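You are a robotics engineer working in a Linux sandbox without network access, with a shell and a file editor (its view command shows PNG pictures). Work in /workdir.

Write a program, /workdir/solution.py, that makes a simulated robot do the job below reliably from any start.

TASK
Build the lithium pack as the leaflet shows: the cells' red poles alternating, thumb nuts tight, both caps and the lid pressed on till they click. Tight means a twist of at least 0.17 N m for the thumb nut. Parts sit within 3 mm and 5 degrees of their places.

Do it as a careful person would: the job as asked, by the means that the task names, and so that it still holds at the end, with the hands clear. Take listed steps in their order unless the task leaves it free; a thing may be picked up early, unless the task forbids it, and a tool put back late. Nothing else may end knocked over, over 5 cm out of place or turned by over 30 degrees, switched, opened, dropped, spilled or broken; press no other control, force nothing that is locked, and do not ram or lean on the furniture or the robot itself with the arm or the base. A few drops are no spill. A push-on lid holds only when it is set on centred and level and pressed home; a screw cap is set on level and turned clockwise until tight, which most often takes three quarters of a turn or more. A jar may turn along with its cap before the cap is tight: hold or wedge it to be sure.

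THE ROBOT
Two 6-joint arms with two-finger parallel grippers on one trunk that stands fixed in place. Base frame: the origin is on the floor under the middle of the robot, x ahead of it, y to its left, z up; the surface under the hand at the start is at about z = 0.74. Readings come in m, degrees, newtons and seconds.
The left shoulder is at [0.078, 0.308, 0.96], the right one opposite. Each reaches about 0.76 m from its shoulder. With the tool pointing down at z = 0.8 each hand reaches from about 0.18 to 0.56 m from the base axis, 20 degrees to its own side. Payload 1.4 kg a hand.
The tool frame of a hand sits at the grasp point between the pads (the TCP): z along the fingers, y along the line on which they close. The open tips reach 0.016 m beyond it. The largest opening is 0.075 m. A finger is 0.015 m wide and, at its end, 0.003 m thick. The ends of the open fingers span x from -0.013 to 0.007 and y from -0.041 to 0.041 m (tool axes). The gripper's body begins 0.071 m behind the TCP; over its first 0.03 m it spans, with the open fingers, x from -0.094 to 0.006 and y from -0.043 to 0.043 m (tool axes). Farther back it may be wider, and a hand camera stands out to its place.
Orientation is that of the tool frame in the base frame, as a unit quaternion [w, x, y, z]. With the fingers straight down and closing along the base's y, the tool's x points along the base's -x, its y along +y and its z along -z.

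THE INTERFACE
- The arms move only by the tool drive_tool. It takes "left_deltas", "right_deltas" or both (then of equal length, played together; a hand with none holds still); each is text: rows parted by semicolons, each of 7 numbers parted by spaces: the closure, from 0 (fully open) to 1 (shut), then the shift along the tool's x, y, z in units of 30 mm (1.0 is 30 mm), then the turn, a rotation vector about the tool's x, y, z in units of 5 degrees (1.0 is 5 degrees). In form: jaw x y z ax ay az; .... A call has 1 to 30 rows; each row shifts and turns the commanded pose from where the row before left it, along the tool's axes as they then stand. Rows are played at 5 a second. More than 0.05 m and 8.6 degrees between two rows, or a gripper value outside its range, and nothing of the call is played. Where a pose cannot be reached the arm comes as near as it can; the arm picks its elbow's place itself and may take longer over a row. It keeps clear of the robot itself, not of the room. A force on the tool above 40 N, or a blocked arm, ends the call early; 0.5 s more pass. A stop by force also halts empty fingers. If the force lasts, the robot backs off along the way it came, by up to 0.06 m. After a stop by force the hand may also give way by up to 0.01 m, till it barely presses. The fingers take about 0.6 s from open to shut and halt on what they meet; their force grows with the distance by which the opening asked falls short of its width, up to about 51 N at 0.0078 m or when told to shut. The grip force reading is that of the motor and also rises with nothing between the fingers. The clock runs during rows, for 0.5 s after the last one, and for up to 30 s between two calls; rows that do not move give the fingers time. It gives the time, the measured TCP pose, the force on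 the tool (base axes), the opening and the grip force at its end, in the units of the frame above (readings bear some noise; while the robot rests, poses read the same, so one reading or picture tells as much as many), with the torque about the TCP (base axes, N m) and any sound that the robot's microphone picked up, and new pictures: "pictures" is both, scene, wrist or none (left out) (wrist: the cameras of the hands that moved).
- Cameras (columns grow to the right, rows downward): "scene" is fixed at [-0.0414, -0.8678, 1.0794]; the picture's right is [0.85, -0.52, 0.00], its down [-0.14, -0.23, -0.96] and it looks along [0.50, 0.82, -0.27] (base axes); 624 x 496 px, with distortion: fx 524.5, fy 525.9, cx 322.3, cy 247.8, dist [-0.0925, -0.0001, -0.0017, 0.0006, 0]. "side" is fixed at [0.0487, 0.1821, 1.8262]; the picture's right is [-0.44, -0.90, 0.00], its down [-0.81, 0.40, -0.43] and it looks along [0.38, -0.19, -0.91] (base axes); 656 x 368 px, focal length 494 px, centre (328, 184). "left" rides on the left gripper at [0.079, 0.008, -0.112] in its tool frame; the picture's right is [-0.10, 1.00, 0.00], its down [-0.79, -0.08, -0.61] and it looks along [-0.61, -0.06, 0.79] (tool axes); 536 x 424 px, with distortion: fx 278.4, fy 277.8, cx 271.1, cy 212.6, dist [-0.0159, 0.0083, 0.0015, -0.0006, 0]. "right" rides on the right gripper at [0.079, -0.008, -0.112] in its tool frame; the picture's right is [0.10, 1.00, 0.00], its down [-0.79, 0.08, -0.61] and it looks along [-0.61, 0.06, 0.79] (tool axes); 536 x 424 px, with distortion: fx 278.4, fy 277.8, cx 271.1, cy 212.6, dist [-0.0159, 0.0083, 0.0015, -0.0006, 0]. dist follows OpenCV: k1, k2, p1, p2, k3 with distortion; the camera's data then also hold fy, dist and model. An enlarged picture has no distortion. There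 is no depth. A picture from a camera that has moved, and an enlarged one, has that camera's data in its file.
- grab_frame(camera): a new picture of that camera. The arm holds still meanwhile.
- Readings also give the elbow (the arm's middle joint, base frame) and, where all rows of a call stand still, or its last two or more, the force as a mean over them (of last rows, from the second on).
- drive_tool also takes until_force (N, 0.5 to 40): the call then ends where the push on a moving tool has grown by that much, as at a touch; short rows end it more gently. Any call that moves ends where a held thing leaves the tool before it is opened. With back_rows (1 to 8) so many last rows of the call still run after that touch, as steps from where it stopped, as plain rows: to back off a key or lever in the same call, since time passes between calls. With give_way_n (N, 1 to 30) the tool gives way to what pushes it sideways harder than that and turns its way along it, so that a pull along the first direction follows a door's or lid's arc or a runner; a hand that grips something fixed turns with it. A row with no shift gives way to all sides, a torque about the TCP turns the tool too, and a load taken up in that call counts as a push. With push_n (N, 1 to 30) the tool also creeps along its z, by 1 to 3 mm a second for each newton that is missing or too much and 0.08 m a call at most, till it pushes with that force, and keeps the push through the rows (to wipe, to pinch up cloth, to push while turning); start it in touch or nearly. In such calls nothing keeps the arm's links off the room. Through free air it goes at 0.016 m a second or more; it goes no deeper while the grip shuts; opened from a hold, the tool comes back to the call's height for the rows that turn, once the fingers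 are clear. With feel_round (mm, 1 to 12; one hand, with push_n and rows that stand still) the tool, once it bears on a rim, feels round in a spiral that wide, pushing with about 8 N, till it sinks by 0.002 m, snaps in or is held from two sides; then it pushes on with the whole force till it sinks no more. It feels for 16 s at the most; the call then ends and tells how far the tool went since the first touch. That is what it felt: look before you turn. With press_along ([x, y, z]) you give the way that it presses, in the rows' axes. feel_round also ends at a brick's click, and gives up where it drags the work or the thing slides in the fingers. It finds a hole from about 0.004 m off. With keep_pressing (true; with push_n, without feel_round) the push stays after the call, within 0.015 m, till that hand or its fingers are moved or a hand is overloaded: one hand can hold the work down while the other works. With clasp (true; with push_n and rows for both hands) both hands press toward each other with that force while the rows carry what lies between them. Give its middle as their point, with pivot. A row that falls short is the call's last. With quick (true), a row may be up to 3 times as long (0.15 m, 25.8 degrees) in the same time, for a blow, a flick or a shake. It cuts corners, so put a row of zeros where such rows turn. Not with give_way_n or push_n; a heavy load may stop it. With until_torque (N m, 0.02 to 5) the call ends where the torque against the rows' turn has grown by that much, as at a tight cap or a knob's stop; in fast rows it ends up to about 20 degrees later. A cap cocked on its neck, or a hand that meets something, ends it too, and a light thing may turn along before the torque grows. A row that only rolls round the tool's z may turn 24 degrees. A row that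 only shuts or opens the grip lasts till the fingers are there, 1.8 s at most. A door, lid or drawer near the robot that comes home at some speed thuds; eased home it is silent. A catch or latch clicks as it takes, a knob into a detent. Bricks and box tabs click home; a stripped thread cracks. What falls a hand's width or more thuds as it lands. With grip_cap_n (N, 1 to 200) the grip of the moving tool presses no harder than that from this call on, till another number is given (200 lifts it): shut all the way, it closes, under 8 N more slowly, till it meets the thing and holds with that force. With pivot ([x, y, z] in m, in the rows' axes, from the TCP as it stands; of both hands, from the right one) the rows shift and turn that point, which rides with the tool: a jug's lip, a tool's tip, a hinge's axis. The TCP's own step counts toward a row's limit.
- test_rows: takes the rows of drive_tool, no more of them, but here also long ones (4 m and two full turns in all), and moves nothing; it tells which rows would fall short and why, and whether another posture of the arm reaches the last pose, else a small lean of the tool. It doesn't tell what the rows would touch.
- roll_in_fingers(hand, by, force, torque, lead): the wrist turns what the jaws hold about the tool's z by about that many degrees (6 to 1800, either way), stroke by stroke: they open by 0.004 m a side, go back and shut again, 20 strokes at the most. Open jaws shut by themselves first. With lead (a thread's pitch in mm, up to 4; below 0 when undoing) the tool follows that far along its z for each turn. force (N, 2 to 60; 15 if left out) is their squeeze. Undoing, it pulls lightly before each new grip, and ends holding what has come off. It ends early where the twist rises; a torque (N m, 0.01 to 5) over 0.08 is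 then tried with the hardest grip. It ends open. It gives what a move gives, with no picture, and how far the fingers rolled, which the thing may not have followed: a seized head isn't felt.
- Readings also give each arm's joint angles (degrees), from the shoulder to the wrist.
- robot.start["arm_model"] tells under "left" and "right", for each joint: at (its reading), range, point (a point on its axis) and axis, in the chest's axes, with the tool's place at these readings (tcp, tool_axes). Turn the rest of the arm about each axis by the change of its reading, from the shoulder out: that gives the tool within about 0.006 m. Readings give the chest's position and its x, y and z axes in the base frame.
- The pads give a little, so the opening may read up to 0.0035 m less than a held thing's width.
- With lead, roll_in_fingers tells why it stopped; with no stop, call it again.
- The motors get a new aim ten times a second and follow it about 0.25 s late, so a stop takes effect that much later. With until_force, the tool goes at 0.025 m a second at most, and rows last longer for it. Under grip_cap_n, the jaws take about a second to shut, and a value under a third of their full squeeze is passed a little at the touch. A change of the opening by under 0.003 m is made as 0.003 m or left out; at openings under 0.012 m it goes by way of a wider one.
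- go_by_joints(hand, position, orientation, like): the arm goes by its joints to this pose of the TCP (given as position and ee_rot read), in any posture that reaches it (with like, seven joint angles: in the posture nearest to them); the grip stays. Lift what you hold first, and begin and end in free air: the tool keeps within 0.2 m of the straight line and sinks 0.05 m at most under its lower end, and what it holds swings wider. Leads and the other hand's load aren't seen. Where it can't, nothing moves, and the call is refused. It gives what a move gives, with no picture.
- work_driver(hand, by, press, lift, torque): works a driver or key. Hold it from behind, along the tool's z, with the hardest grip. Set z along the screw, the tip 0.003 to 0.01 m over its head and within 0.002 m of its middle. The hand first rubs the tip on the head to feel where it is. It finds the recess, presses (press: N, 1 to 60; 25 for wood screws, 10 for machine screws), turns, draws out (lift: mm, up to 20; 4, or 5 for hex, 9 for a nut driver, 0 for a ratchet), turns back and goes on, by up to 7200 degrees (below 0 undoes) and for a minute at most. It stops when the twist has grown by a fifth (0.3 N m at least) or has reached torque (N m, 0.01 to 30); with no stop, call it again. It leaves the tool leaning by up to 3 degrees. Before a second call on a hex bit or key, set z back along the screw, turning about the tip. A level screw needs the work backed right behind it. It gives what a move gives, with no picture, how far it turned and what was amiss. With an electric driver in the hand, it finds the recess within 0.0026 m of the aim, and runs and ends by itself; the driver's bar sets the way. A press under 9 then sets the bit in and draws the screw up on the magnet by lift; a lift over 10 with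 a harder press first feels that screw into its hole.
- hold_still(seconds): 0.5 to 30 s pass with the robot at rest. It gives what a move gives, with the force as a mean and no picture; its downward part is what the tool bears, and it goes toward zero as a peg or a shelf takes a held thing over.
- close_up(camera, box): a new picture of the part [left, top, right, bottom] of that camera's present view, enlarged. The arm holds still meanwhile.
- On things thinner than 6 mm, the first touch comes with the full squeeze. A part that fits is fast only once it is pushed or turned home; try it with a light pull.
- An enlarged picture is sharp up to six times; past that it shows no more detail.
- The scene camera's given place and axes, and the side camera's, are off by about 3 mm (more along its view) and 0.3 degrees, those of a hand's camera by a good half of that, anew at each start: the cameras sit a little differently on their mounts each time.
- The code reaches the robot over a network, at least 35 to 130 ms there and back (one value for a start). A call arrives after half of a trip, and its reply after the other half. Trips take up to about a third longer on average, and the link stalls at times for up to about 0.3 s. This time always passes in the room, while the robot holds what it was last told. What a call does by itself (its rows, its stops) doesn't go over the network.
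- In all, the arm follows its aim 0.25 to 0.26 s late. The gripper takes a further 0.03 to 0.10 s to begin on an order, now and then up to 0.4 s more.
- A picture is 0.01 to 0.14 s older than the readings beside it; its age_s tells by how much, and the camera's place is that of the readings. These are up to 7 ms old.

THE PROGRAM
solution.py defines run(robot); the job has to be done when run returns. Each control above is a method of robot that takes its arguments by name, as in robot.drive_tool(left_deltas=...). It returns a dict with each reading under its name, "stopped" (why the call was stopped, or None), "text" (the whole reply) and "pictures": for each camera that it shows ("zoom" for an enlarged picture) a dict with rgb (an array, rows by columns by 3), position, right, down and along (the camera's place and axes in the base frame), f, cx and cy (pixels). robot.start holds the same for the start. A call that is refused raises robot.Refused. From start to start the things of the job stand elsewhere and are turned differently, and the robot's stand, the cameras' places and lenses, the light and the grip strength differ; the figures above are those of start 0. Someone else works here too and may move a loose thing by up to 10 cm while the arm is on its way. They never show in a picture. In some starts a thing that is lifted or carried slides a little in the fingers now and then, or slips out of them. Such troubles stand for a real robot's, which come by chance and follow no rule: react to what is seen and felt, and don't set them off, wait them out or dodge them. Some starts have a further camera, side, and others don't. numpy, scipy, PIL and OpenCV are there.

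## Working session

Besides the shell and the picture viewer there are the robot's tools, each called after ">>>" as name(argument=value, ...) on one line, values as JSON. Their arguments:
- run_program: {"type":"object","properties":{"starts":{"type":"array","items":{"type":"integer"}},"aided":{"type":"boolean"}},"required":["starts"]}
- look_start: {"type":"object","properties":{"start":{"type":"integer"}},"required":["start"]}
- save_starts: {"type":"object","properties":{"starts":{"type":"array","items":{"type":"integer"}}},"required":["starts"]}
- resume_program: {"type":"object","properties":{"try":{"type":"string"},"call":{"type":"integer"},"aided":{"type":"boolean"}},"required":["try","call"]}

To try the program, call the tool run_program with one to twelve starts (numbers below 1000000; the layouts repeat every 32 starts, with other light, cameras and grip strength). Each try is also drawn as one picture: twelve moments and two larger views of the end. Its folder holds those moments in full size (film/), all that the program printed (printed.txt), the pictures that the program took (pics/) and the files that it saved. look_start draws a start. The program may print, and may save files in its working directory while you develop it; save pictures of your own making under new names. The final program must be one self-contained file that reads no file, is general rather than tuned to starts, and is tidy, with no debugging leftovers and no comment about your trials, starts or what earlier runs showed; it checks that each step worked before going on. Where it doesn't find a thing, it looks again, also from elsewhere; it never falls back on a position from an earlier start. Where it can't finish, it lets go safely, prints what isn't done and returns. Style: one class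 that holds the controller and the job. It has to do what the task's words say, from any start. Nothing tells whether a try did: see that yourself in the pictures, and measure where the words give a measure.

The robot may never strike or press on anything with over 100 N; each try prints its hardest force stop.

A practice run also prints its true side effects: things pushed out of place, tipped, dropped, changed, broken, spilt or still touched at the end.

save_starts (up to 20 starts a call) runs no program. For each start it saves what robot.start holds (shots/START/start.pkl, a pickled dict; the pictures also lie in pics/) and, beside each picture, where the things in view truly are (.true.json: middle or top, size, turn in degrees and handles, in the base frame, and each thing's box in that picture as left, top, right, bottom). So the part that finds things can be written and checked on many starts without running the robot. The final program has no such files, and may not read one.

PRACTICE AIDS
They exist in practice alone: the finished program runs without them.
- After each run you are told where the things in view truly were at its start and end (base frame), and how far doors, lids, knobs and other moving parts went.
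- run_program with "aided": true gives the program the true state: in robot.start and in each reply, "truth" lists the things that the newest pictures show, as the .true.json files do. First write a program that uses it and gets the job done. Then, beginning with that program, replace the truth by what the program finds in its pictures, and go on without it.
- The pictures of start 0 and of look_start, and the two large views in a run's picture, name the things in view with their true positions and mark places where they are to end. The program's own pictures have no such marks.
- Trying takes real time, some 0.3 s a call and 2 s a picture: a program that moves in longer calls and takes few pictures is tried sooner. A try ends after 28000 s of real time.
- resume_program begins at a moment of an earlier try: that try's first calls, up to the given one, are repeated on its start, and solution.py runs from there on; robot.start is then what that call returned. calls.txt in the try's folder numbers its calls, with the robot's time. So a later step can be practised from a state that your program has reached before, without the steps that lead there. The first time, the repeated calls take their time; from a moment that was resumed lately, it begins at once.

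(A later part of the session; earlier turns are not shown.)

```bash
cd /workdir; cat src/10_head.py src/35_job.py src/75_plan.py
```

```text
"""Builds the lithium pack of the leaflet, guided by the two hand cameras.

Every part has a solid model that is fitted to the edges in the pictures.  One Kalman
filter holds the parts' poses together with the arms' errors (joint offsets, sag, camera
mounts), so each picture tells both where the parts are and where the hand truly is.
The job is a list of transfers: choose a hand and a grasp, look, pick, line up, set down, check.
"""
from itertools import product
from operator import attrgetter
from types import SimpleNamespace as Record

import cv2
import numpy as np
from numpy.linalg import inv, norm, solve
from scipy.spatial.transform import Rotation

MM, DEG = 0.001, np.pi / 180
TABLE = 0.74
X, Y, Z = np.eye(3)


# ---------------------------------------------------------------- rigid motions

def rigid(shift=(0, 0, 0), turn=(0, 0, 0)):
    """4x4 poses from shifts and rotation vectors."""
    shift, turn = np.broadcast_arrays(np.asarray(shift, float), np.asarray(turn, float))
    pose = np.zeros(shift.shape[:-1] + (4, 4))
    pose[..., :3, :3] = Rotation.from_rotvec(turn.reshape(-1, 3).copy()).as_matrix().reshape(shift.shape + (3,))
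    pose[..., :3, 3], pose[..., 3, 3] = shift, 1
    return pose


def motion(step):
    return rigid(step[..., :3], step[..., 3:])


def twist(pose):
    """Shift and rotation vector of a pose; the inverse of motion()."""
    return np.r_[pose[:3, 3], Rotation.from_matrix(pose[:3, :3]).as_rotvec()]


def adjoint(pose):
    """Carries a small motion from a pose's own axes over to its parent's."""
    axes = pose[:3, :3]
    return np.block([[axes, np.cross(pose[:3, 3], axes.T).T], [0 * axes, axes]])


def apply(pose, points):
    return points @ np.swapaxes(pose[..., :3, :3], -1, -2) + pose[..., None, :3, 3]


def planar(x, y, z=0.0, yaw=0.0):
    return rigid(np.stack(np.broadcast_arrays(x, y, z), -1), np.multiply.outer(yaw, Z))


def heading(pose):
    return np.arctan2(pose[..., 1, 0], pose[..., 0, 0])


def raised(pose, height):
    return rigid(height * Z) @ pose


def blend(first, last, shares):
    """Poses on the straight way between two."""
    return first @ motion(np.multiply.outer(shares, twist(inv(first) @ last)))


def scatter(*sigmas):
    """A covariance from six standard deviations, in mm and degrees."""
    return np.diag(np.square(np.array(sigmas) * np.repeat([MM, DEG], 3)))


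def own_axes(pose, spread):
    """Turns a covariance from the room's axes to those of a pose."""
    axes = np.kron(np.eye(2), pose[:3, :3])
    return axes.T @ spread @ axes


# ---------------------------------------------------------------- the arm

DOWN = rigid(turn=np.pi * Y)
LINKS = [((0, 0, 0), Z), ((0.02, 0, 0), Y), ((0, 0, 0.264), Y), ((0.245, 0, 0.06), Y),
         ((0, 0, -0.074), X), ((0, 0, 0), Z)]
AXES = np.array([axis for _, axis in LINKS])
FLANGE = DOWN @ rigid((0.044, 0, 0.1663))
LIMITS = np.array([[-140, -80, -62, -178, -80, -118], [140, 118, 85, -2, 80, 118]]) * DEG
FARTHEST_AIMS = np.array([[-143, -83, -70, -178, -83, -117.7], [143, 118, 88, -2, 83, 117.7]]) * DEG
STIFFNESS = np.array([80, 75, 70, 15, 11, 11])


def chain(base, joints):
    """The frames of the six joints and, last, of the tool."""
    frames = [rigid(base)]
    for k, (shift, axis) in enumerate(LINKS):
        frames.append(frames[-1] @ rigid(shift, joints[..., k, None] * axis))
    return np.stack(frames[1:] + [frames[-1] @ FLANGE], -3)


def joints_for(base, pose):
    """Joint angles for a tool pose; they leave LIMITS where it is out of reach."""
    wrist = pose @ inv(FLANGE)
    x, y, z = np.moveaxis(wrist[..., :3, 3] - base, -1, 0)
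    swing = np.arctan2(y, x)
    ahead = np.cos(swing)[..., None] * wrist[..., 0, :3] + np.sin(swing)[..., None] * wrist[..., 1, :3]
    aside = np.cos(swing)[..., None] * wrist[..., 1, :3] - np.sin(swing)[..., None] * wrist[..., 0, :3]
    pitch = np.arctan2(ahead[..., 2], wrist[..., 2, 2])
    upper, fore, drop = norm(LINKS[2][0]), norm(LINKS[3][0]), norm(LINKS[4][0])
    out, up = np.hypot(x, y) - LINKS[1][0][0] + drop * np.sin(pitch), z + drop * np.cos(pitch)
    span = np.hypot(out, up)
    shoulder = np.arctan2(out, up) - np.arccos(np.clip((upper**2 + span**2 - fore**2) / (2 * upper * span), -1, 1))
    elbow = (np.arccos(np.clip((span**2 - upper**2 - fore**2) / (2 * upper * fore), -1, 1))
             - np.arctan2(LINKS[3][0][0], LINKS[3][0][2]))
    return np.stack([swing, shoulder, elbow, pitch - shoulder - elbow, -np.arcsin(np.clip(aside[..., 2], -1, 1)),
                     np.arctan2(aside[..., 0], aside[..., 1])], -1)


def leeway(joints):
    """How far the nearest joint is from its end."""
    return np.minimum(joints - LIMITS[0], LIMITS[1] - joints).min(-1)


def torques(frames, point, weight):
    """What a weight at a point puts on each joint."""
    axes = (frames[..., :6, :3, :3] @ AXES[..., None])[..., 0]
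    return -weight * np.cross(axes, point[..., None, :] - frames[..., :6, :3, 3])[..., 2]


def own_torques(frames):
    """What the arm's own weight puts on each joint."""
    at = frames[..., :3, 3]
    lumps = [((at[..., 1, :] + at[..., 2, :]) / 2, 8.8, 1), ((at[..., 2, :] + at[..., 3, :]) / 2, 6.9, 2),
             (at[..., 4, :] + 0.04 * frames[..., 4, :3, 0], 4.9, 3), (at[..., 5, :] - 0.065 * frames[..., 5, :3, 2], 8.8, 5)]
    return sum(torques(frames, point, weight) * (np.arange(6) <= last) for point, weight, last in lumps)


# ---------------------------------------------------------------- the pack, and how its parts are gripped

STOCK = {"case": 1, "rack": 1, "cell": 4, "lid": 1, "spacer": 3, "bar": 3, "nut": 6, "red cap": 1, "black cap": 1}
FLOOR, STUD_SPAN = 5, 61
STUDS = np.array([[0, -25, 105], [0, 25, 105]]) * MM
# The leaflet's steps: kind, and x, y, z (mm) and yaw in the case.  The marks are on its -y wall, with + at the -x end.
LEAFLET = ([("spacer", x, 0, FLOOR, 0) for x in (-50, 0, 50)]
           + [("cell", x, 0, FLOOR, yaw) for x, yaw in ((-75, 0), (25, 0), (-25, 180), (75, 180))]
           + [("bar", x, y, FLOOR + 105, 0) for x, y in ((-50, 25), (0, -25), (50, 25))]
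           + [("nut", x, y, FLOOR + 107, 0) for x, y in ((-75, 25), (-25, 25), (-25, -25), (25, -25), (25, 25), (75, 25))]
           + [("red cap", -75, -25, FLOOR + 105, 0), ("black cap", 75, -25, FLOOR + 105, 0), ("lid", 0, 0, 57.5, 0)])


def toppled(kind, turn):
    """The pose of a kind that has turned over and lies on the origin."""
    corners = apply(rigid(turn=turn * DEG), assemble(SOLIDS[kind]).corners)
    low, high = corners.min(0), corners.max(0)
    return rigid(-np.r_[(low + high)[:2] / 2, low[2]], turn * DEG)


def resting(sides, tip, bite, tilts, rest=np.eye(4)):
    """One way for a kind to rest, with grasps on its sides (yaw, width, cost, x, y) at the fingertips' height and bite."""
    grasps = []
    for (yaw, width, cost, x, y), tilt in product(sides, np.array(tilts) * DEG):
        height = tip + bite / 2 * np.cos(tilt) + max(5 * np.sin(tilt), -7 * np.sin(tilt))
        pose = inv(rest) @ planar(x * MM, y * MM, height * MM, yaw * DEG) @ rigid(turn=-tilt * Y) @ DOWN @ rigid((bite / 2 - 16) * MM * Z)
        grasps.append((pose, width * MM, cost))
    return Record(rest=rest, grasps=grasps, bite=bite * MM, middle=rigid((tip + bite / 2) * MM * Z))


def grip(turns, upright, *fallen, gap=5, entry=0, rise=0, weight=0.0, skews=((0, 0),)):
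    """How a kind is handled.  A grasp that suits two of its rests turns it from one to the other.

    It looks the same in so many turns.  The fingers open by gap on each side.  Its seat takes it from entry
    above, and it clears the pack at rise.  Where it is hard to reach, the closing fingers may skew and lean it."""
    poses, widths, costs = map(np.array, zip(*(grasp for way in (upright, *fallen) for grasp in way.grasps)))
    rests = {way.rest.tobytes(): way.rest for way in (upright, *fallen)}
    return Record(poses=poses, widths=widths, costs=costs, rests=np.array(list(rests.values())), hinged=widths == STUD_SPAN * MM,
                  turns=planar(0, 0, 0, np.arange(turns) * 2 * np.pi / turns), bite=upright.bite, gap=gap * MM,
                  entry=entry * MM, rise=max(entry + 10, rise) * MM, weight=weight,
                  skews=[upright.middle @ rigid(turn=skew * DEG * Z) @ rigid(turn=lean * DEG * Y) @ inv(upright.middle) for skew, lean in skews])


def opening_for(kind, width, skew=np.eye(4)):
    """How far the fingers open for a grasp."""
    return min(WIDEST, width + 2 * GRIPS[kind].gap + abs(twist(skew)[3:]) @ [0, 0.034, 0.063])


def round_grip(kind, width, length, tip, bite, middle, entry):
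    sides, lying = [(0, width, 0, 0, 0)], toppled(kind, 90 * Y)
    return grip(24, resting(sides, tip, bite, ROLLING),
                resting([(yaw, width, 0, middle, 0) for yaw in (0, 180)], (width - bite) / 2, bite, (0, 25), lying),
                resting([(yaw, length, 1, 0, 0) for yaw in (90, -90)], 4, 13, (0,), lying),
                resting(sides, bite - 6.5, bite, (-40, 45), toppled(kind, 180 * Y)), entry=entry)


def fallen_cell():
    """A cell on its edge is gripped as usual.  Lying flat it is too wide for the fingers, which hinge it up by its studs."""
    for flip in planar(0, 0, 0, np.array([0, np.pi])):
        on_edge, flat = toppled("cell", 90 * X) @ flip, toppled("cell", 90 * Y) @ flip
        yield resting([(yaw, 36, 1, 0, 0) for yaw in (90, -90)], 53, 27, (0, 25), on_edge)
        yield resting([(0, STUD_SPAN, 0, 56.5, 0)], 9, 12, (0, -20, -35), flat)
        yield resting([(180, STUD_SPAN, 0, 57.5, 0)], 8, 12, (48,), flat)


def lies_flat(poses):
    return abs(poses[..., 2, 0]) > 0.7


WIDEST, LIFT, RELAY = 0.075, 0.012, 5
TILTS = (-20, 0, 10, 20, 30, 40, 50)
ROLLING = TILTS + (-45, -40, 45)
GRIPS = {
    "case": grip(2, resting([(yaw, 8, 0, 97.5, 0) for yaw in (90, -90)] + [(yaw, 12, 1, x, 46.5) for yaw in (0, 180) for x in (-25, 25)],
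                            48, 20, (0, 15, 30)), gap=8),
    "spacer": grip(2, resting([(90, 12, 0, 0, 0)], 42, 20, ROLLING),
                   resting([(yaw, 62, 0, 0, 0) for yaw in (90, -90)], 2, 9, (-45, -40, 0, 25, 45, 50), toppled("spacer", 90 * Y)),
                   resting([], 68, 20, (), toppled("spacer", 90 * X)), gap=7, entry=64),
    "cell": grip(1, resting([(yaw, 36, abs(y) / 5, 0, y) for yaw in (90, -90) for y in (0, -22, 22)], 73, 27, ROLLING), *fallen_cell(),
                 gap=4, entry=64, rise=120, weight=5.7, skews=list(product((0, 20, -20), (0, 10, -10, 20, -20)))),
    "bar": grip(2, resting([(90, 17, 0, 0, 0), (0, 20.5, 2.5, 0, 0)], 3.5, 10, ROLLING),
                resting([(yaw, 13.5, 0, 0, 0) for yaw in (0, 180)], 5, 12, (0, 20, 40), toppled("bar", 90 * X)),
                entry=10, skews=[(skew, 0) for skew in (0, 20, -20)]),
    "nut": round_grip("nut", 21.5, 23.5, 15, 9, 6, entry=8),
    "red cap": round_grip("red cap", 22, 22, 8, 14, -1, entry=10),
    "black cap": round_grip("black cap", 22, 22, 8, 14, -1, entry=10),
    "lid": grip(2, resting([(0, 14.4, 0, 0, 0)], 90, 21, TILTS[1:] + (60,)), gap=7, entry=11, rise=85, weight=1.5,
                skews=[(skew, 0) for skew in (0, 20, -20, 35, -35, 50, -50)]),
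}
CLICKING, TIGHT, HOVER = ("red cap", "black cap", "lid"), 0.22, 0.006
ROUND_ABOUT = [radius * MM * np.array([np.cos(2.4 * k), np.sin(2.4 * k), 0])
               for k, radius in enumerate((0, 0, 1.2, 1.2, 1.2, 2, 2, 2, 2.6, 2.6))]
ON_NUT = raised(GRIPS["nut"].poses[TILTS.index(0)], 1.5 * MM)


    # ------------------------------------------------------------ planning

    def ease(self, hand, kind, poses, seated=False):
        """The cost of each turn and grasp on a kind at each pose; infinite where the arm cannot lift it there."""
        grip, screwing = GRIPS[kind], kind == "nut" and seated
        tools, balls = poses[..., None, None, :, :] @ grip.turns[:, None] @ grip.poses, hand_balls(opening_for(kind, grip.widths.max()))
        tilts, costs = np.arccos(np.clip(-tools[..., 2, 2], -1, 1)) / DEG, np.full(tools.shape[:-2], np.inf)
        fair = (tilts < (5 if screwing else 62)) & (~grip.hinged | lies_flat(poses)[..., None, None])
        fair[fair] = (tools[fair][:, 2] @ np.c_[balls[:, :3], np.ones(len(balls))].T - balls[:, 3]).min(1) > TABLE
        if fair.any():
            tools = tools[fair]
            outward = (tools[:, :3, 3] - hand.base) * [1, 1, 0]
            tools = rigid(outward * (4 + grip.weight / 2) * MM / norm(outward, axis=1)[:, None]) @ tools
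            poses = [tools, raised(tools, grip.rise if seated else grip.bite + LIFT)]
            joints = self.reach(hand, np.array(poses + [tools @ planar(0, 0, 0, turn * DEG) for turn in (-45, 45) * screwing]))
            spare, stretch = leeway(joints).min(0), np.maximum(0, -joints[..., 2].min(0) / (15 * DEG) - 2.4)
            effort = (tilts[fair] / 20)**4 + 3 * stretch**2 if seated else (tilts[fair] / 30)**2 + stretch**2
            costs[fair] = np.where(spare > 2 * DEG, effort + 2 * np.maximum(0, 1 - spare / (12 * DEG)), np.inf)
        return costs + grip.costs

    def options(self, hand, thing, pose, seated=False, skew=np.eye(4), skip=(), extra=()):
        """Like ease, for one pose, and with what stands round it.  A grasp that was tried there before costs more."""
        grip, costs = GRIPS[thing.kind], self.ease(hand, thing.kind, pose @ skew, seated)
        for width in set(grip.widths):
            turn, grasp = np.nonzero(np.isfinite(costs) & (grip.widths == width))
            if len(turn):
                tools = pose @ skew @ grip.turns[turn] @ grip.poses[grasp]
                gaps, sight = (self.clearance(tools, balls, (thing, *skip), extra)
                               for balls in (hand_balls(opening_for(thing.kind, width, skew)), SIGHT))
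                tries = sum(abs((tools - tool) * [1, 1, 1, 25]).max((1, 2)) < 0.3 for tool in self.tried)
                costs[turn, grasp] += np.where(gaps > (0 if seated else 2 * MM),
                                               3 * np.maximum(0, 1 - gaps / 0.008) + 8 * (sight < 0) + 2 * tries, np.inf)
        return costs

    def takes(self, thing, skip=(), extra=()):
        """Each hand's costs of taking a thing, with the least skew that brings it into reach."""
        grip = GRIPS[thing.kind]
        if thing.parent in self.hands:
            return [np.where((hand is thing.parent) & (np.arange(len(grip.poses)) == thing.grasp), 0, np.inf)[None] for hand in self.hands], np.eye(4)
        found = []
        for skew in grip.skews if thing.parent is None and thing.pose[2, 2] > 0.9 else grip.skews[:1]:
            costs = [self.options(hand, thing, self.world(thing), thing.parent is self.case, skew, skip, extra) for hand in self.hands]
            found.append((np.min(costs) + 20 * norm(twist(skew)[3:] * [2, 2, 1]), costs, skew))
            if np.isfinite(found[0][0]):
                break
        return min(found, key=lambda option: option[0])[1:]

    def goal(self, seat):
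        """A seat's pose in the case; small parts go where the cells' studs really are."""
        if seat.kind not in SMALL:
            return seat.pose
        studs = np.vstack([apply(other.part.pose, STUDS) for other in self.seats if other.kind == "cell"])
        holes = apply(seat.pose, np.outer((-0.025, 0.025) if seat.kind == "bar" else (0,), X))
        studs = studs[norm(holes[:, None] - studs, axis=2).argmin(1)]
        x, y, _ = studs[-1] - studs[0]
        return planar(*studs.mean(0)[:2], seat.pose[2, 3], np.arctan2(y, x))

    @staticmethod
    def transfer(hand, thing, takes, puts, spot=None, skew=np.eye(4)):
        """The cheapest way of carrying a thing in one grasp, from the costs of taking and of putting it."""
        grip, costs = GRIPS[thing.kind], takes.min(0) + puts.min(0)
        grasp = costs.argmin()
        take, put = (grip.turns[end[:, grasp].argmin()] @ grip.poses[grasp] for end in (takes, puts))
        return Record(cost=costs[grasp], hand=hand, thing=thing, spot=spot, skew=skew, grasp=grasp, take=take, put=put)

    def on_table(self, kind, poses):
        middle, edges = footprint(kind, poses)
        return ((middle - abs(edges).sum(-1) > self.table[0]) & (middle + abs(edges).sum(-1) < self.table[1])).all(-1)

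    def free_spots(self, thing, keep_off):
        """Poses for a thing on the bare table; for one that is not upright, in all its rests."""
        grip, dice = GRIPS[thing.kind], self.dice
        rests = grip.rests[:1 if self.world(thing)[2, 2] > 0.9 else None]
        spots = planar(*dice.uniform(*self.table, (20000, 2)).T, TABLE, dice.uniform(-np.pi, np.pi, 20000)) @ dice.choice(rests, 20000)
        spots = spots[self.on_table(thing.kind, spots)]
        for kind, pose, margin in [*keep_off, *((t.kind, self.world(t), 0.065 if t is self.case else 0.022) for t in self.others(thing))]:
            spots = spots[apart(thing.kind, spots, kind, pose) > margin]
        return spots[:30000 * len(rests) // len(grip.turns) // len(grip.poses)]

    def uprising(self, cell):
        """A move that hinges a flat cell up on its bottom edge, which may slide along.  The tool turns with it as far as it can."""
        grip, start, angles = GRIPS["cell"], cell.pose, np.linspace(0, 86, 12) * DEG
        along, moves = start[:3, 2] * [1, 1, 0], []
        edge, turns = rigid(start[:3, 3] - 0.018 * Z), np.outer(angles, np.cross(along, Z))
        for hand, slide in product(self.hands, (0, 0.02, 0.04, 0.06, 0.09, 0.13)):
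            poses = rigid(np.outer(np.minimum(angles / 0.8, 1), slide * along)) @ edge @ rigid(turn=turns) @ inv(edge) @ start
            crowding = sum(apart("cell", poses[-1], other.kind, self.world(other)) < 0.003 for other in self.others(cell))
            studs, costs = apply(poses, 0.11 * Z[None])[:, 0], self.options(hand, cell, start)[0]
            for grasp, share in product(np.flatnonzero(np.isfinite(costs)), (1, 0.85, 0.7, 0.55)):
                tools = rigid(studs, share * turns) @ rigid(-studs[0]) @ start @ grip.poses[grasp]
                if leeway(self.reach(hand, tools)).min() > 0 and self.clearance(tools, hand_balls(WIDEST), [cell]).min() > 0:
                    moves.append(Record(cost=costs[grasp] + RELAY + 20 * (crowding + 1 - share + abs(slide - 0.02)), hand=hand, thing=cell,
                                        spot=poses[-1], skew=np.eye(4), grasp=grasp, take=grip.poses[grasp], tools=tools))
        return min(moves, key=by_cost, default=Record(cost=np.inf))

    def relay(self, thing, onward=None, keep_off=()):
        """A transfer to a free spot from which the thing can be taken on, at the onward costs by hand and grasp.

        A toppled thing may need further relays until it is upright."""
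        if thing.kind == "cell" and lies_flat(self.world(thing)):
            return self.uprising(thing)
        grip, start, spots = GRIPS[thing.kind], self.world(thing), self.free_spots(thing, keep_off)
        onward = [costs.min(0) for costs in onward] if onward else [np.where(grip.poses[:, 2, 2] < -0.8, 0, np.inf)] * 2
        takes, skew = self.takes(thing)
        if np.isinf(takes).all() or not len(spots):
            return Record(cost=np.inf)

        def cheapest(theres, ends):
            return np.min([(there + end).min(-1) for there, end in zip(theres, ends)], 0)

        easy = [self.ease(hand, thing.kind, spots).min(1) for hand in self.hands]
        for _ in range(2 * (start[2, 2] < 0.9)):
            further = RELAY + cheapest(easy, onward)[:, None]
            onward = [np.minimum(end, (there + further).min(0)) for there, end in zip(easy, onward)]
        detour, moves = RELAY + 8 * norm(spots[:, :3, 3] - start[:3, 3], axis=1), []
        costs = cheapest(easy, [take.min(0) for take in takes]) + cheapest(easy, onward) + detour
        for k in costs.argsort()[:min(12, np.isfinite(costs).sum())]:
            there = [self.options(hand, thing, spots[k]) for hand in self.hands]
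            moves.append(min((self.transfer(hand, thing, *ends, spots[k], skew) for hand, *ends in zip(self.hands, takes, there)), key=by_cost))
            moves[-1].cost += cheapest([costs.min(0) for costs in there], onward) + detour[k]
        return min(moves, key=by_cost, default=Record(cost=np.inf))

    def loose(self, kind=None):
        return [t for t in self.others() if t.kind in GRIPS and t is not self.case and kind in (None, t.kind)
                and not any(seat.part is t and seat.done for seat in self.seats)]

    def hinders(self, other, part):
        """Whether there would be more grasps on a part without another thing."""
        return np.isfinite(self.takes(part, [other])[0]).any(1).sum() > np.isfinite(self.takes(part)[0]).any(1).sum()

    def plan(self, seat):
        """The next transfer towards filling a seat: straight to it, by way of the table, or of a thing that is in the way."""
        parts = [seat.part] if seat.part else self.loose(seat.kind)
        if not parts:
            return None
        puts = [self.options(hand, parts[0], self.case.pose @ self.goal(seat), True) for hand in self.hands]
        moves = [self.transfer(hand, part, self.options(hand, part, self.world(part), part.parent is self.case), put)
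                 for part in parts for hand, put in zip(self.hands, puts)]
        if seat.part:
            return min((move for move in moves if np.isfinite(move.cost)), key=by_cost, default=None)
        if min(map(by_cost, moves)) > RELAY + 5:
            moves += [self.relay(part, puts) for part in parts]
        for part, other in product(parts, self.loose()):
            if np.isinf(min(map(by_cost, moves))) and other.parent is None and other is not part and self.hinders(other, part):
                start, margin = self.world(part), 0.055 + BOUNDS[other.kind][1, 2]
                inward = min((hand.base * [1, 1, 0] - start[:3, 3] * [1, 1, 0] for hand in self.hands), key=norm)
                moves.append(self.relay(other, keep_off=[(part.kind, rigid(share * inward) @ start, margin) for share in (0, 0.15, 0.3)]))
        best = min(moves, key=by_cost)
        return best if np.isfinite(best.cost) else None

    def convenience(self, poses, margin):
        """What it costs to build the pack with the case at each of these poses, or by a margin farther off."""
        total, radii, left = 0, np.arange(0.15, 0.72, 0.0075), self.hands[0]
        for kind in dict.fromkeys(seat.kind for seat in self.seats if not seat.done):
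            seats, yaws = [seat for seat in self.seats if seat.kind == kind], np.arange(0, 360 / len(GRIPS[kind].turns), 7.5) * DEG
            grid = planar(left.base[0] + radii[:, None], left.base[1], TABLE + seats[0].pose[2, 3], yaws + 0 * radii[:, None])
            table = np.minimum(self.ease(left, kind, grid, True).min((2, 3)), 100)
            far = [np.mean([np.isinf(self.ease(hand, kind, self.world(part))).all() for part in self.loose(kind)] or [0]) for hand in self.hands]
            for seat in seats:
                goals, costs = poses @ seat.pose, []
                for hand, share in zip(self.hands, far):
                    x, y = (goals[:, :2, 3] - hand.base[:2]).T
                    rows = np.minimum(np.searchsorted(radii, np.hypot(x, y) + margin), len(radii) - 1)
                    columns = (heading(goals) - np.arctan2(y, x)) // (7.5 * DEG) + [[0], [1]]
                    costs.append(table[rows, columns.astype(int) % len(yaws)].max(0) + RELAY * share)
                total += np.min(costs, 0) * (not seat.done)
        return total

    def plan_case(self):
        """A slide of the case to where the hands reach all its seats, with what stands in its way; None if it may stay."""
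        start, shares = self.case.pose, np.linspace(0, 1, 9)
        steps = np.array(list(product(np.arange(-14, 5) * 0.015, np.arange(-20, 21) * 0.015, np.arange(-12, 13) * 7.5 * DEG)))
        poses = planar(*(start[:2, 3] + steps[:, :2]).T, start[2, 3], heading(start) + steps[:, 2])
        fitting = self.on_table("case", poses) & steps.any(1)
        steps, poses = steps[fitting], poses[fitting]
        stay, *costs = self.convenience(np.r_[[start], poses], np.r_[0.002, np.full(len(poses), 0.010)])
        costs = np.array(costs) + 2 * RELAY + 60 * norm(steps[:, :2], axis=1) + 6 * abs(steps[:, 2])
        ways = np.array([start[0, 3], start[1, 3], heading(start)]) + steps[:, None] * shares[:, None]
        ways = planar(ways[..., 0], ways[..., 1], start[2, 3], ways[..., 2])
        standing = [thing for thing in self.others(self.case) if thing.parent is None]
        gaps = np.array([apart("case", ways, thing.kind, thing.pose) for thing in standing])
        blocking = (gaps[..., 1:] < np.minimum(0.015, gaps[..., :1] - MM)).any(2) | (gaps[..., -1] < np.minimum(0.025, gaps[..., 0] - MM))
        costs += np.array([{"rack": 1000, "lid": 2 * RELAY}.get(thing.kind, RELAY) for thing in standing]) @ blocking
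        takes = [self.options(hand, self.case, start) for hand in self.hands]
        for k in costs.argsort()[:min(200, (costs < stay).sum())]:
            along = [take + self.ease(hand, "case", ways[k]).max(0) for hand, take in zip(self.hands, takes)]
            move = min((self.transfer(hand, self.case, both, both, ways[k]) for hand, both in zip(self.hands, along)), key=by_cost)
            if np.isfinite(move.cost):
                move.blockers = [thing for thing, blocks in zip(standing, blocking[:, k]) if blocks]
                return move
        return None
```

```bash
cd /workdir; cat src/70_motion.py; cat chaos.py devrun.py ev.py lg.sh
```

```text
    # ------------------------------------------------------------ moving

    @staticmethod
    def viewpoint(hand, x, y, z, yaw, tilt):
        return planar(x, y * hand.side, z, yaw * DEG * hand.side) @ rigid(turn=-tilt * DEG * Y) @ DOWN

    def reach(self, hand, poses):
        """The joint readings at which the tool truly has these poses."""
        joints = joints_for(hand.base, inv(self.stand(hand)) @ poses)
        return joints - self.bend(hand, joints - hand.errors[OFFSETS])

    def tool_at(self, hand, joints):
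        return self.stand(hand) @ chain(hand.base, joints + self.bend(hand, joints))[..., 6, :, :]

    def note(self, hand, reply):
        hand.opening = reply[hand.name + "_opening"]
        self.clicked |= any(sound in str(reply.get("heard")) for sound in ("snap", "click"))
        self.joints_now(hand, joints_for(hand.base, self.reading(reply, hand.name)))
        return reply

    def drive(self, hand, steps, **options):
        """Plays small motions of the commanded pose as rows.  A stop, or a row that falls short, sets the command adrift."""
        units = np.repeat([30 * MM, 5 * DEG], 3)
        for first in range(0, len(steps), 30):
            rows = ";".join(" ".join(f"{v:.5f}" for v in [hand.jaw, *(step / units)]) for step in steps[first:first + 30])
            reply = self.note(hand, self.robot.drive_tool(**{hand.name + "_deltas": rows}, **options))
            hand.adrift |= bool(reply["stopped"]) or "out of reach" in reply["text"]
            if reply["stopped"]:
                hand.wanted = hand.joints
                if options:
                    break
                raise RuntimeError(reply["stopped"])
            for step in steps[first:first + 30]:
                hand.aim = hand.aim @ motion(step)
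        return reply

    def aims(self, hand, joints):
        """What to command for these joint angles, given what load and friction hold the soft joints back."""
        return np.clip(joints + hand.trim - self.loads(hand, joints)[1] / STIFFNESS, *FARTHEST_AIMS)

    def anchor(self, hand):
        """Commands the wanted pose outright, so that the rows go on from a known one."""
        hand.trim, hand.adrift = np.zeros(6), False
        hand.aim = chain(hand.base, self.aims(hand, hand.wanted))[6]
        turn = Rotation.from_matrix(hand.aim[:3, :3]).as_quat()
        try:
            self.note(hand, self.robot.go_by_joints(hand=hand.name, position=hand.aim[:3, 3].tolist(),
                                                    orientation=np.roll(turn, 1).tolist(), like=list(hand.posture)))
        except self.robot.Refused:
            hand.aim = chain(hand.base, hand.joints)[6]

    def follow(self, hand, path, pace=0.04, **options):
        """Moves through joint angles at so many metres a row."""
        if hand.adrift:
            self.anchor(hand)
        path = np.atleast_2d(path)
        pace = np.broadcast_to(pace, len(path))
        fine = self.between(np.c_[np.vstack([joints_for(hand.base, hand.aim), self.aims(hand, path)]), np.r_[pace[0], pace]], 2 * DEG)
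        poses = chain(hand.base, fine)[:, 6]
        turns = Rotation.from_matrix((inv(poses[:-1]) @ poses[1:])[:, :3, :3]).magnitude()
        rows = np.r_[0, np.cumsum(np.maximum(norm(np.diff(poses[:, :3, 3], axis=0), axis=1) / fine[1:, 6], turns / (8.2 * DEG)) + 1e-9)]
        share = np.linspace(0, 1, int(1.25 * rows[-1]) + 2)[1:]
        share -= 0.24 * np.sin(2 * np.pi * share) / (2 * np.pi)
        poses = chain(hand.base, np.stack([np.interp(share * rows[-1], rows, column) for column in fine.T], 1))[:, 6]
        hand.wanted = path[-1]
        return self.drive(hand, [twist(step) for step in inv(np.r_[[hand.aim], poses[:-1]]) @ poses], **options)

    @staticmethod
    def between(corners, gap):
        """A line through joint angles, filled in."""
        return np.vstack([corners[:1]] + [np.linspace(a, b, int(abs(b - a).max() / gap) + 2)[1:] for a, b in zip(corners, corners[1:])])

    def clearance(self, tools, balls, skip=(), extra=()):
        """The least gap round balls that ride on the tool, at each of its poses."""
        points = apply(tools, balls[:, :3])
        gaps = points[..., 2] - TABLE + 3 * MM
        low, high = points.min((0, 1)) - 0.06, points.max((0, 1)) + 0.06
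        for thing in self.others() + [self.body, *extra]:
            for dx, dy, z0, z1, x, y in BOXES[thing.kind] * (thing not in skip and thing.parent not in self.hands):
                pose, half = self.world(thing) @ rigid(np.array([x, y, (z0 + z1) / 2]) * MM), np.array([dx, dy, z1 - z0]) * MM / 2
                extent = abs(pose[:3, :3]) @ half
                if (pose[:3, 3] + extent > low).all() and (pose[:3, 3] - extent < high).all():
                    out = abs((points - pose[:3, 3]) @ pose[:3, :3]) - half
                    gaps = np.minimum(gaps, norm(np.maximum(out, 0), axis=-1) + np.minimum(out.max(-1), 0))
        return (gaps - balls[:, 3]).min(-1)

    def route(self, hand, goal):
        """A clear way to the goal's joint angles, straight or over or round things, with the room along it."""
        ends, dice = np.array([hand.wanted, goal]), np.random.default_rng(0)
        balls, tools = hand_balls(hand.opening), self.tool_at(hand, ends)
        if hand.held:
            balls = np.vstack([balls, np.pad(apply(hand.held.pose, box_points(BOXES[hand.held.kind])), ((0, 0), (0, 1)))])
        room = self.clearance(tools, balls)
        inward = (hand.base - tools[:, :3, 3]) * [1, 1, 0]
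        inward /= norm(inward, axis=1)[:, None]
        detours = [up * Z + back * inward for up, back in sorted(product((0, 0.02, 0.04, 0.07, 0.1, 0.14, 0.19), (0, 0.05, 0.1)), key=sum)]
        detours += [dice.normal(0.06 * Z, 0.05, (2, 3)) for _ in range(40)]
        ways = []
        for detour in detours:
            vias = np.clip(self.reach(hand, rigid(detour) @ tools), *(LIMITS + [[3 * DEG], [-3 * DEG]]))
            path = self.between([ends[0], *vias, ends[1]], 1.5 * DEG)
            poses = self.tool_at(hand, path)
            away, gaps = norm(poses[:, None, :3, 3] - tools[:, :3, 3], axis=2), self.clearance(poses, balls)
            aside = norm(poses[:, None, :2, 3] - tools[:, :2, 3], axis=2)
            if (gaps > min(0.008, room.min() - 0.006)).all():
                ways.append(Record(path=path, gaps=gaps, cost=(np.minimum(0.028, (room - 0.003 + 0.1 * away + 0.3 * aside).min(1)) - gaps).max()))
                if ways[-1].cost < 0:
                    break
        if not ways:
            raise RuntimeError(f"no clear way for the {hand.name} hand")
        return min(ways, key=by_cost)

    def travel(self, hand, pose):
        """Goes through free air, slowly where things are near, and checks that the arm got there."""
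        way = self.route(hand, np.clip(self.reach(hand, pose), *(LIMITS + [[DEG], [-DEG]])))
        hand.trim = np.zeros(6)
        self.follow(hand, way.path, np.clip(0.6 * way.gaps, 0.014, 0.03 if hand.held else 0.045))
        drift = twist(inv(chain(hand.base, hand.wanted)[6]) @ chain(hand.base, hand.joints)[6])
        hand.adrift |= norm(drift[:3]) > 0.008 or norm(drift[3:]) > 3 * DEG
        if norm(drift[:3]) > 0.03:
            hand.wanted = hand.joints
            raise RuntimeError(f"the {hand.name} arm fell short")

    def above(self, hand, pose, height):
        """A pose raised by a height, or as far as the arm reaches."""
        poses = rigid(np.linspace(0, height, 12)[:, None] * Z) @ pose
        return poses[np.r_[leeway(self.reach(hand, poses[1:])) > 2 * DEG, False].argmin()]

    def glide(self, hand, pose, pace=0.012):
        """Goes straight to a pose."""
        start = self.tool_at(hand, hand.wanted)
        shares = np.linspace(0, 1, int(norm((pose - start)[:3, 3]) / 0.008) + 2)[1:]
        path = self.reach(hand, blend(start, pose, shares))
        if leeway(path[-1]) < -7 * DEG:
            raise RuntimeError(f"the {hand.name} arm does not reach")
        return self.follow(hand, path, pace)

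    @staticmethod
    def near(hand, pose, slack, point):
        """Whether a frame on the tool lies within slack of where it would with the tool at a pose."""
        shift, turn = (hand.pose @ point - pose @ point)[:3, 3], twist(inv(pose) @ hand.pose)[3:]
        return norm(shift[:2]) < slack and abs(shift[2]) < slack + 1.5 * MM and norm(turn) < 0.6 * DEG + slack / 0.15

    def settle(self, hand, pose, slack, point=np.eye(4), strain=2.5 * DEG):
        """Nudges the tool towards a pose until it is near."""
        for _ in range(5):
            if self.near(hand, pose, slack, point):
                return
            hand.trim = np.clip(hand.trim + 0.7 * (hand.wanted - hand.joints), -strain, strain)
            self.glide(hand, pose)

    def bear(self, hand, weight):
        """Stays in place while the hand takes up a weight, or presses down with a negative one."""
        hand.weight = weight
        return self.follow(hand, hand.wanted, 0.01)

    def relax(self, hand):
        """Takes the strain out of the arm where it is."""
        hand.wanted, hand.trim = hand.joints, np.zeros(6)
        self.bear(hand, 0.0)

    def set_jaws(self, hand, opening):
        hand.jaw = float(np.clip(1 - opening / WIDEST, 0, 1))
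        return self.drive(hand, np.zeros((1, 6)))

    def park(self, hand):
        pose = self.viewpoint(hand, *PARKED)
        if norm(hand.pose[:3, 3] - pose[:3, 3]) > 0.03:
            self.travel(hand, pose)

    def employ(self, hand):
        """Gets the other hand out of this one's way."""
        self.park(self.hands[hand is self.hands[0]])
"""practice only: lets go of carried parts at random, to exercise the recovery; nuts are only started, not tightened"""
from devrun import *
import devrun
class GiveUp(Exception): pass
class Chaos(Dev):
    p={'spacer':0.45,'cell':0.45,'bar':0.45,'nut':0.4,'red cap':0.5,'black cap':0.5,'lid':0.8}
    dropping=False; dropped=False; barren=0
    def travel(s,hand,pose):
        s.dropping=bool(hand.held) and not s.dropped and s.luck.random()<s.p.get(hand.held.kind,0)*(1 if s.inserting else 0.3)
        try: return super().travel(hand,pose)
        finally: s.dropping=False
    def insert(s,move,seat):
        s.inserting=True
        try: return super().insert(move,seat)
        finally: s.inserting=False
    def drive(s,hand,steps,**o):
        if not s.dropping or len(steps)<3: return super().drive(hand,steps,**o)
        s.dropping=False; s.dropped=True; k=int(s.luck.integers(1,len(steps)+1)); steps=list(steps)[:k+2]
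        while len(steps)>28: super().drive(hand,steps[:20]); steps=steps[20:]; k-=20
        steps+=[np.zeros(6)]*(k+3-len(steps)); jaw=1-(hand.opening+0.012)/WIDEST
        rows=";".join(" ".join(f"{v:.5f}" for v in [1 if i<k else max(jaw,0),*(st/np.repeat([30*MM,5*DEG],3))]) for i,st in enumerate(steps))
        s.note(hand,s.robot.drive_tool(**{hand.name+'_deltas':rows})); hand.adrift=True; hand.wanted=hand.joints
        s.robot.log('DROP',hand.held.name,s.world(hand.held)[:3,3]/MM,'in case',(inv(s.case.pose)@s.world(hand.held))[:3,3]/MM)
        super().drive(hand,np.zeros((4,6)))
        raise RuntimeError('the held thing left the tool')
    def tighten(s,hand,seat):
        s.swing(hand,seat.part,s.tool_at(hand,hand.wanted),1,100,until_torque=TIGHT); s.release(hand,s.case); seat.fast=True
    def inspect(s,seat):
        super().inspect(seat)
        if seat.kind=='nut' and seat.part: seat.done=seat.fast
    def search(s,wanted):
        super().search(wanted)
        for t in wanted:
            if t.known and t.parent is None and s.table is not None and t.kind in GRIPS and len(wanted)<8 and t.pose[2,2]<0.99 or t.known and t.parent is None and t.pose[2,3]>TABLE+0.045: s.robot.log('RESTS',t.name,t.pose[:3,3]/MM,'axis',t.pose[:3,2])
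    def fill(s,seat):
        if s.plan(seat) is None:
            s.barren+=1
            if s.barren>2: raise GiveUp()
        return super().fill(seat)
    def goal(s,seat):
        for o in s.seats:
            if o.kind=='cell' and o.part is None and seat.kind in SMALL: o.part=Record(pose=o.pose)
        return super().goal(seat)
    def build(s):
        s.luck=np.random.default_rng(int(os.getcwd().split('_start')[-1])+int(os.path.basename(os.getcwd())[:3])*1000); s.inserting=False
        s.survey(); s.search(s.things); s.persist(s.bring_case); s.persist(s.make_room); failed=[]
        for seat in s.seats:
            if seat.kind in SMALL and any(f.kind in('cell','bar') and f.kind!=seat.kind and abs(f.pose[0,3]-seat.pose[0,3])<0.03 for f in failed): continue
            s.barren=0; s.dropped=False
            try: s.persist(s.fill,seat)
            except (RuntimeError,GiveUp) as e:
                s.robot.log('GIVEUP',seat.name,e); failed.append(seat); print('gave up',seat.name)
                for t in s.of_kind(seat.kind):
                    if not t.known: s.things.remove(t); break
        s.persist(s.clear_hands)
def run(robot):
    b=Chaos(Proxy(robot)); guarded(b,b.build)
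"""development wrapper: logs, overlays, snapshots"""
import os; os.environ['OPENBLAS_NUM_THREADS']='1'
import sys, pickle, json, time, traceback, functools
import numpy as np, cv2
cv2.setNumThreads(1)
import pack
from pack import *
np.set_printoptions(precision=1,suppress=True,linewidth=200)
U=np.repeat([MM,DEG],3)
class Proxy:
    def __init__(s,robot,n=0):
        s.r=robot; s.n=n; s.start=robot.start; s.Refused=robot.Refused; s.t=robot.start.get('time',0); s.f=open('log.txt','a'); s.depth=0; s.last=None
    def log(s,*a):
        print(f'{s.n:4d} {s.t:6.1f}','  '*s.depth,*a,file=s.f,flush=True)
    def __getattr__(s,name):
        fn=getattr(s.r,name)
        def call(**k):
            s.n+=1
            r=fn(**k); s.t=r.get('time',s.t); s.last=r
            txt=[l for l in r.get('text','').split('\n') if l and not l.startswith(('time','left_','right_','chest','left joints allow','right joints allow','stop'))]
            if name not in('grab_frame','close_up') and (txt or r.get('stopped')): s.log('!',name,{a:b for a,b in k.items() if 'deltas' not in a},str(r.get('stopped')).split(';')[0],txt)
            return r
        return call
def brief(a):
    if isinstance(a,Record):
        if hasattr(a,'name'): return a.name
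        if hasattr(a,'take'): return f'[{a.hand.name} {a.thing.name} tilt {np.degrees(np.arcsin(-a.take[2,0])):.0f} g{a.grasp} cost {a.cost:.1f} skew {twist(a.skew)[3:]/DEG} spot {None if a.spot is None else np.round(a.spot.reshape(-1,4,4)[-1,:2,3],3).tolist()}]'
    if isinstance(a,(int,float,str)): return f'{a:.4g}' if isinstance(a,float) else str(a)
    return ''
def traced(name):
    def f(s,*a,**k):
        if not s.robot: return getattr(PackBuilder,name)(s,*a,**k)
        s.robot.log(name,*[brief(x) for x in a]); s.robot.depth+=1
        try: return getattr(PackBuilder,name)(s,*a,**k)
        except RuntimeError as e:
            if not getattr(e,'told',0): s.robot.log('TROUBLE',e); e.told=1
            raise
        finally: s.robot.depth-=1
    return f
def overlay(b,view,scale=1.5):
    img=cv2.resize(view.raw,None,fx=scale,fy=scale,interpolation=cv2.INTER_CUBIC).copy()
    for t in b.others():
        pose=inv(view.hand.camera)@b.world(t)
        if pose[2,3]<0.02 or pose[2,3]>0.45: continue
        m=b.marks(view,t,pose,1)
        if m is None: continue
        px=(project(view.lens,apply(pose,m.points))+0.5)*scale-0.5
        col=(0,255,0) if t in view.seen else (255,0,255)
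        for (x,y),s in zip(px,m.sharp):
            cv2.circle(img,(int(round(x*16)),int(round(y*16))),10 if s else 4,col if s else (0,200,255),-1,cv2.LINE_AA,4)
    return img
SHAPES={}
class Dev(PackBuilder):
    draw=True
    keep=True
    def __getstate__(s): return {k:v for k,v in s.__dict__.items() if k not in('robot','shapes','skins')}
    def __setstate__(s,d):
        s.__dict__.update(d); s.robot=None
        if not SHAPES: SHAPES.update(shapes={kind: assemble(solids) for kind, solids in SOLIDS.items()},skins={kind: skin(solids) for kind, solids in SOLIDS.items()})
        s.__dict__.update(SHAPES)
    def develop(s,hand,p):
        if s.keep and s.robot:
            os.makedirs('looks',exist_ok=True); q=dict(p); q['rgb']=cv2.imencode('.png',p['rgb'])[1]
            pickle.dump((s,hand,q),open(f'looks/{s.robot.n:04d}.pkl','wb'))
        return super().develop(hand,p)
    def snap(s,tag):
        pickle.dump(s,open(f'state_{s.robot.n}.pkl','wb')); s.robot.log('SNAP',tag)
    def fill(s,seat):
        s.snap(seat.name); return traced('fill')(s,seat)
    def bring_case(s):
        s.snap('case'); return traced('bring_case')(s)
    def insert(s,move,seat):
        s.pending=(move,seat); s.snap('insert'); s.pending=None; return traced('insert')(s,move,seat)
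    def fasten(s,hand,seat):
        s.pending=(hand,seat); s.snap('fasten'); s.pending=None; return traced('fasten')(s,hand,seat)
    def look(s,hand,*a,**k):
        t0=time.process_time(); v=super().look(hand,*a,**k)
        held=hand.held
        s.robot.log('look',hand.name,'cpu %.1f'%(time.process_time()-t0),'seen',' '.join(t.name.replace(' ','') for t in v.seen),'| missed',[t.name for t in s.things if t.misses or not t.known],
                    ('in hand %s'%(twist(held.pose@inv(s.turn_of(held))@GRIPS[held.kind].poses[held.grasp])/U) if held else ''))
        if s.draw:
            os.makedirs('ov',exist_ok=True); cv2.imwrite(f'ov/{s.robot.n:04d}.jpg',overlay(s,v)[:int(330*1.5),:,::-1])
        return v
    def glide(s,hand,pose,*a,**k):
        r=super().glide(hand,pose,*a,**k)
        p=hand.held.pose if hand.held else np.eye(4)
        s.robot.log('glide miss',(hand.pose@p-pose@p)[:3,3]/MM,twist(inv(pose)@hand.pose)[3:]/DEG,'F',np.array(r[hand.name+'_force']),'z %.1f'%((hand.pose@p)[2,3]/MM-740))
        return r
    def set_jaws(s,hand,o):
        r=super().set_jaws(hand,o); s.robot.log('jaws %.1f -> %.1f'%(o/MM,hand.opening/MM),r[hand.name+'_gripper_force']); return r
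    def withdraw(s,hand,t):
        traced('withdraw')(s,hand,t)
    def swing(s,hand,nut,tool,sense,*a,**k):
        j=hand.joints[5]; r=super().swing(hand,nut,tool,sense,*a,**k)
        s.robot.log('swing %.0f'%((hand.joints[5]-j)/DEG),'Mz',r[hand.name+'_moment'][2],'nut',(inv(s.case.pose)@s.world(nut))[:3,3]/MM); return r
    def inspect(s,seat):
        o=s.offset(seat,seat.part); super().inspect(seat); s.robot.log('INSPECT',seat.name,np.array(o)/[MM,MM,DEG],seat.fast,seat.done)
    def offset(s,seat,part):
        o=super().offset(seat,part)
        if part.parent in s.hands: s.robot.log('LANDED',seat.kind,(inv(s.case.pose)@s.world(part)-s.goal(seat))[:3,3]/MM,'tilt %.1f'%(o[2]/DEG),'in' if o[1]<GRIPS[seat.kind].entry-0.0035 else 'RIM')
        return o
for name in 'stand_up anchor forget recover survey search look_at take lift set_down slide_case line_up travel bear release make_room empty'.split():
    setattr(Dev,name,traced(name))
def start(robot,resume=None):
    if resume:
        b=upgrade(pickle.load(open(resume,'rb'))); b.robot=Proxy(robot,int(resume.split('_')[-1][:-4]))
    else: b=Dev(Proxy(robot))
    return b
def guarded(b,fn):
    try: fn()
    except Exception:
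        b.robot.log(traceback.format_exc()); print(traceback.format_exc()[-300:])
    b.snap('end')
def replay(run,n):
    """builder before look n of a run, and the view"""
    b,hand,p=pickle.load(open(f'/workdir/runs/{run}/looks/{n:04d}.pkl','rb')); p['rgb']=cv2.imdecode(p['rgb'],1)
    return upgrade(b),b.develop(hand,p)
def upgrade(b):
    b.__dict__.setdefault('tried',[])
    for t in b.things: t.__dict__.setdefault('lost',False); t.__dict__.setdefault('trace',None)
    for h in b.hands: h.__dict__.setdefault('adrift',False); h.__dict__.setdefault('posture',[0,5,0,95,76,90,0])
    return b
"""events of runs: troubles, stops, rim landings, slides"""
import sys,re,numpy as np
for run in sys.argv[1:]:
    print('==',run); last=None; ctx=''; prev=None; rep=0; out=[]
    for l in open(f'/workdir/runs/{run}/log.txt'):
        w=l.split()
        if len(w)<3: continue
        t=re.sub(r'\s+',' ',l.strip())
        if w[2] in('take','insert','set_down','fasten'):
            m=re.search(r'(left|right) (.*?)( tilt (-?\d+).*)?$',t); ctx=f'{w[2]} {m[1][0]} {m[2]} t{m[4]}'
            if w[2]=='take': last=None
        e=None
        if w[2]=='TROUBLE': e=' '.join(w[3:])
        elif w[2]=='!' and 'torque grew' not in l and 'snap' not in l: e=t.split('} ',1)[1][:110]
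        elif w[2]=='LANDED' and 'RIM' in l: e=' '.join(w[3:])
        elif w[2]=='INSPECT' and w[-1]=='False': e=' '.join(w[2:])
        elif w[2]=='look' and 'in hand' in l:
            v=np.array(l.split('in hand')[1].strip(' []\n').split(),float)
            d=v-(0 if last is None else last); last=v
            if abs(d[:3]).max()>2.2 or abs(d[3:]).max()>3.5: e='slide %s'%v.tolist()
        elif 'Error' in l and w[0].endswith('Error:'): e=t
        if e:
            if (e,ctx)==prev: out[-1]+=' +'
            else: out.append(f'{w[0]} [{ctx}] {e}')
            prev=(e,ctx)
    print('\n'.join(out))
#!/bin/sh
# lg.sh run from to
grep -v "travel\|SNAP\|^ *File\|^    [a-z~]\|^ *[~^]" /workdir/runs/$1/log.txt | sed 's/  */ /g; s/| missed \[\]//; s/glide miss/g/; s/ cpu [0-9.]* seen//; s/ skew \[0. 0. 0.\]//; s/ spot None//' | awk -v a=${2:-0} -v b=${3:-99999} '($1+0>0){n=$1+0} n>=a && n<=b' | cut -c1-${4:-170}
```

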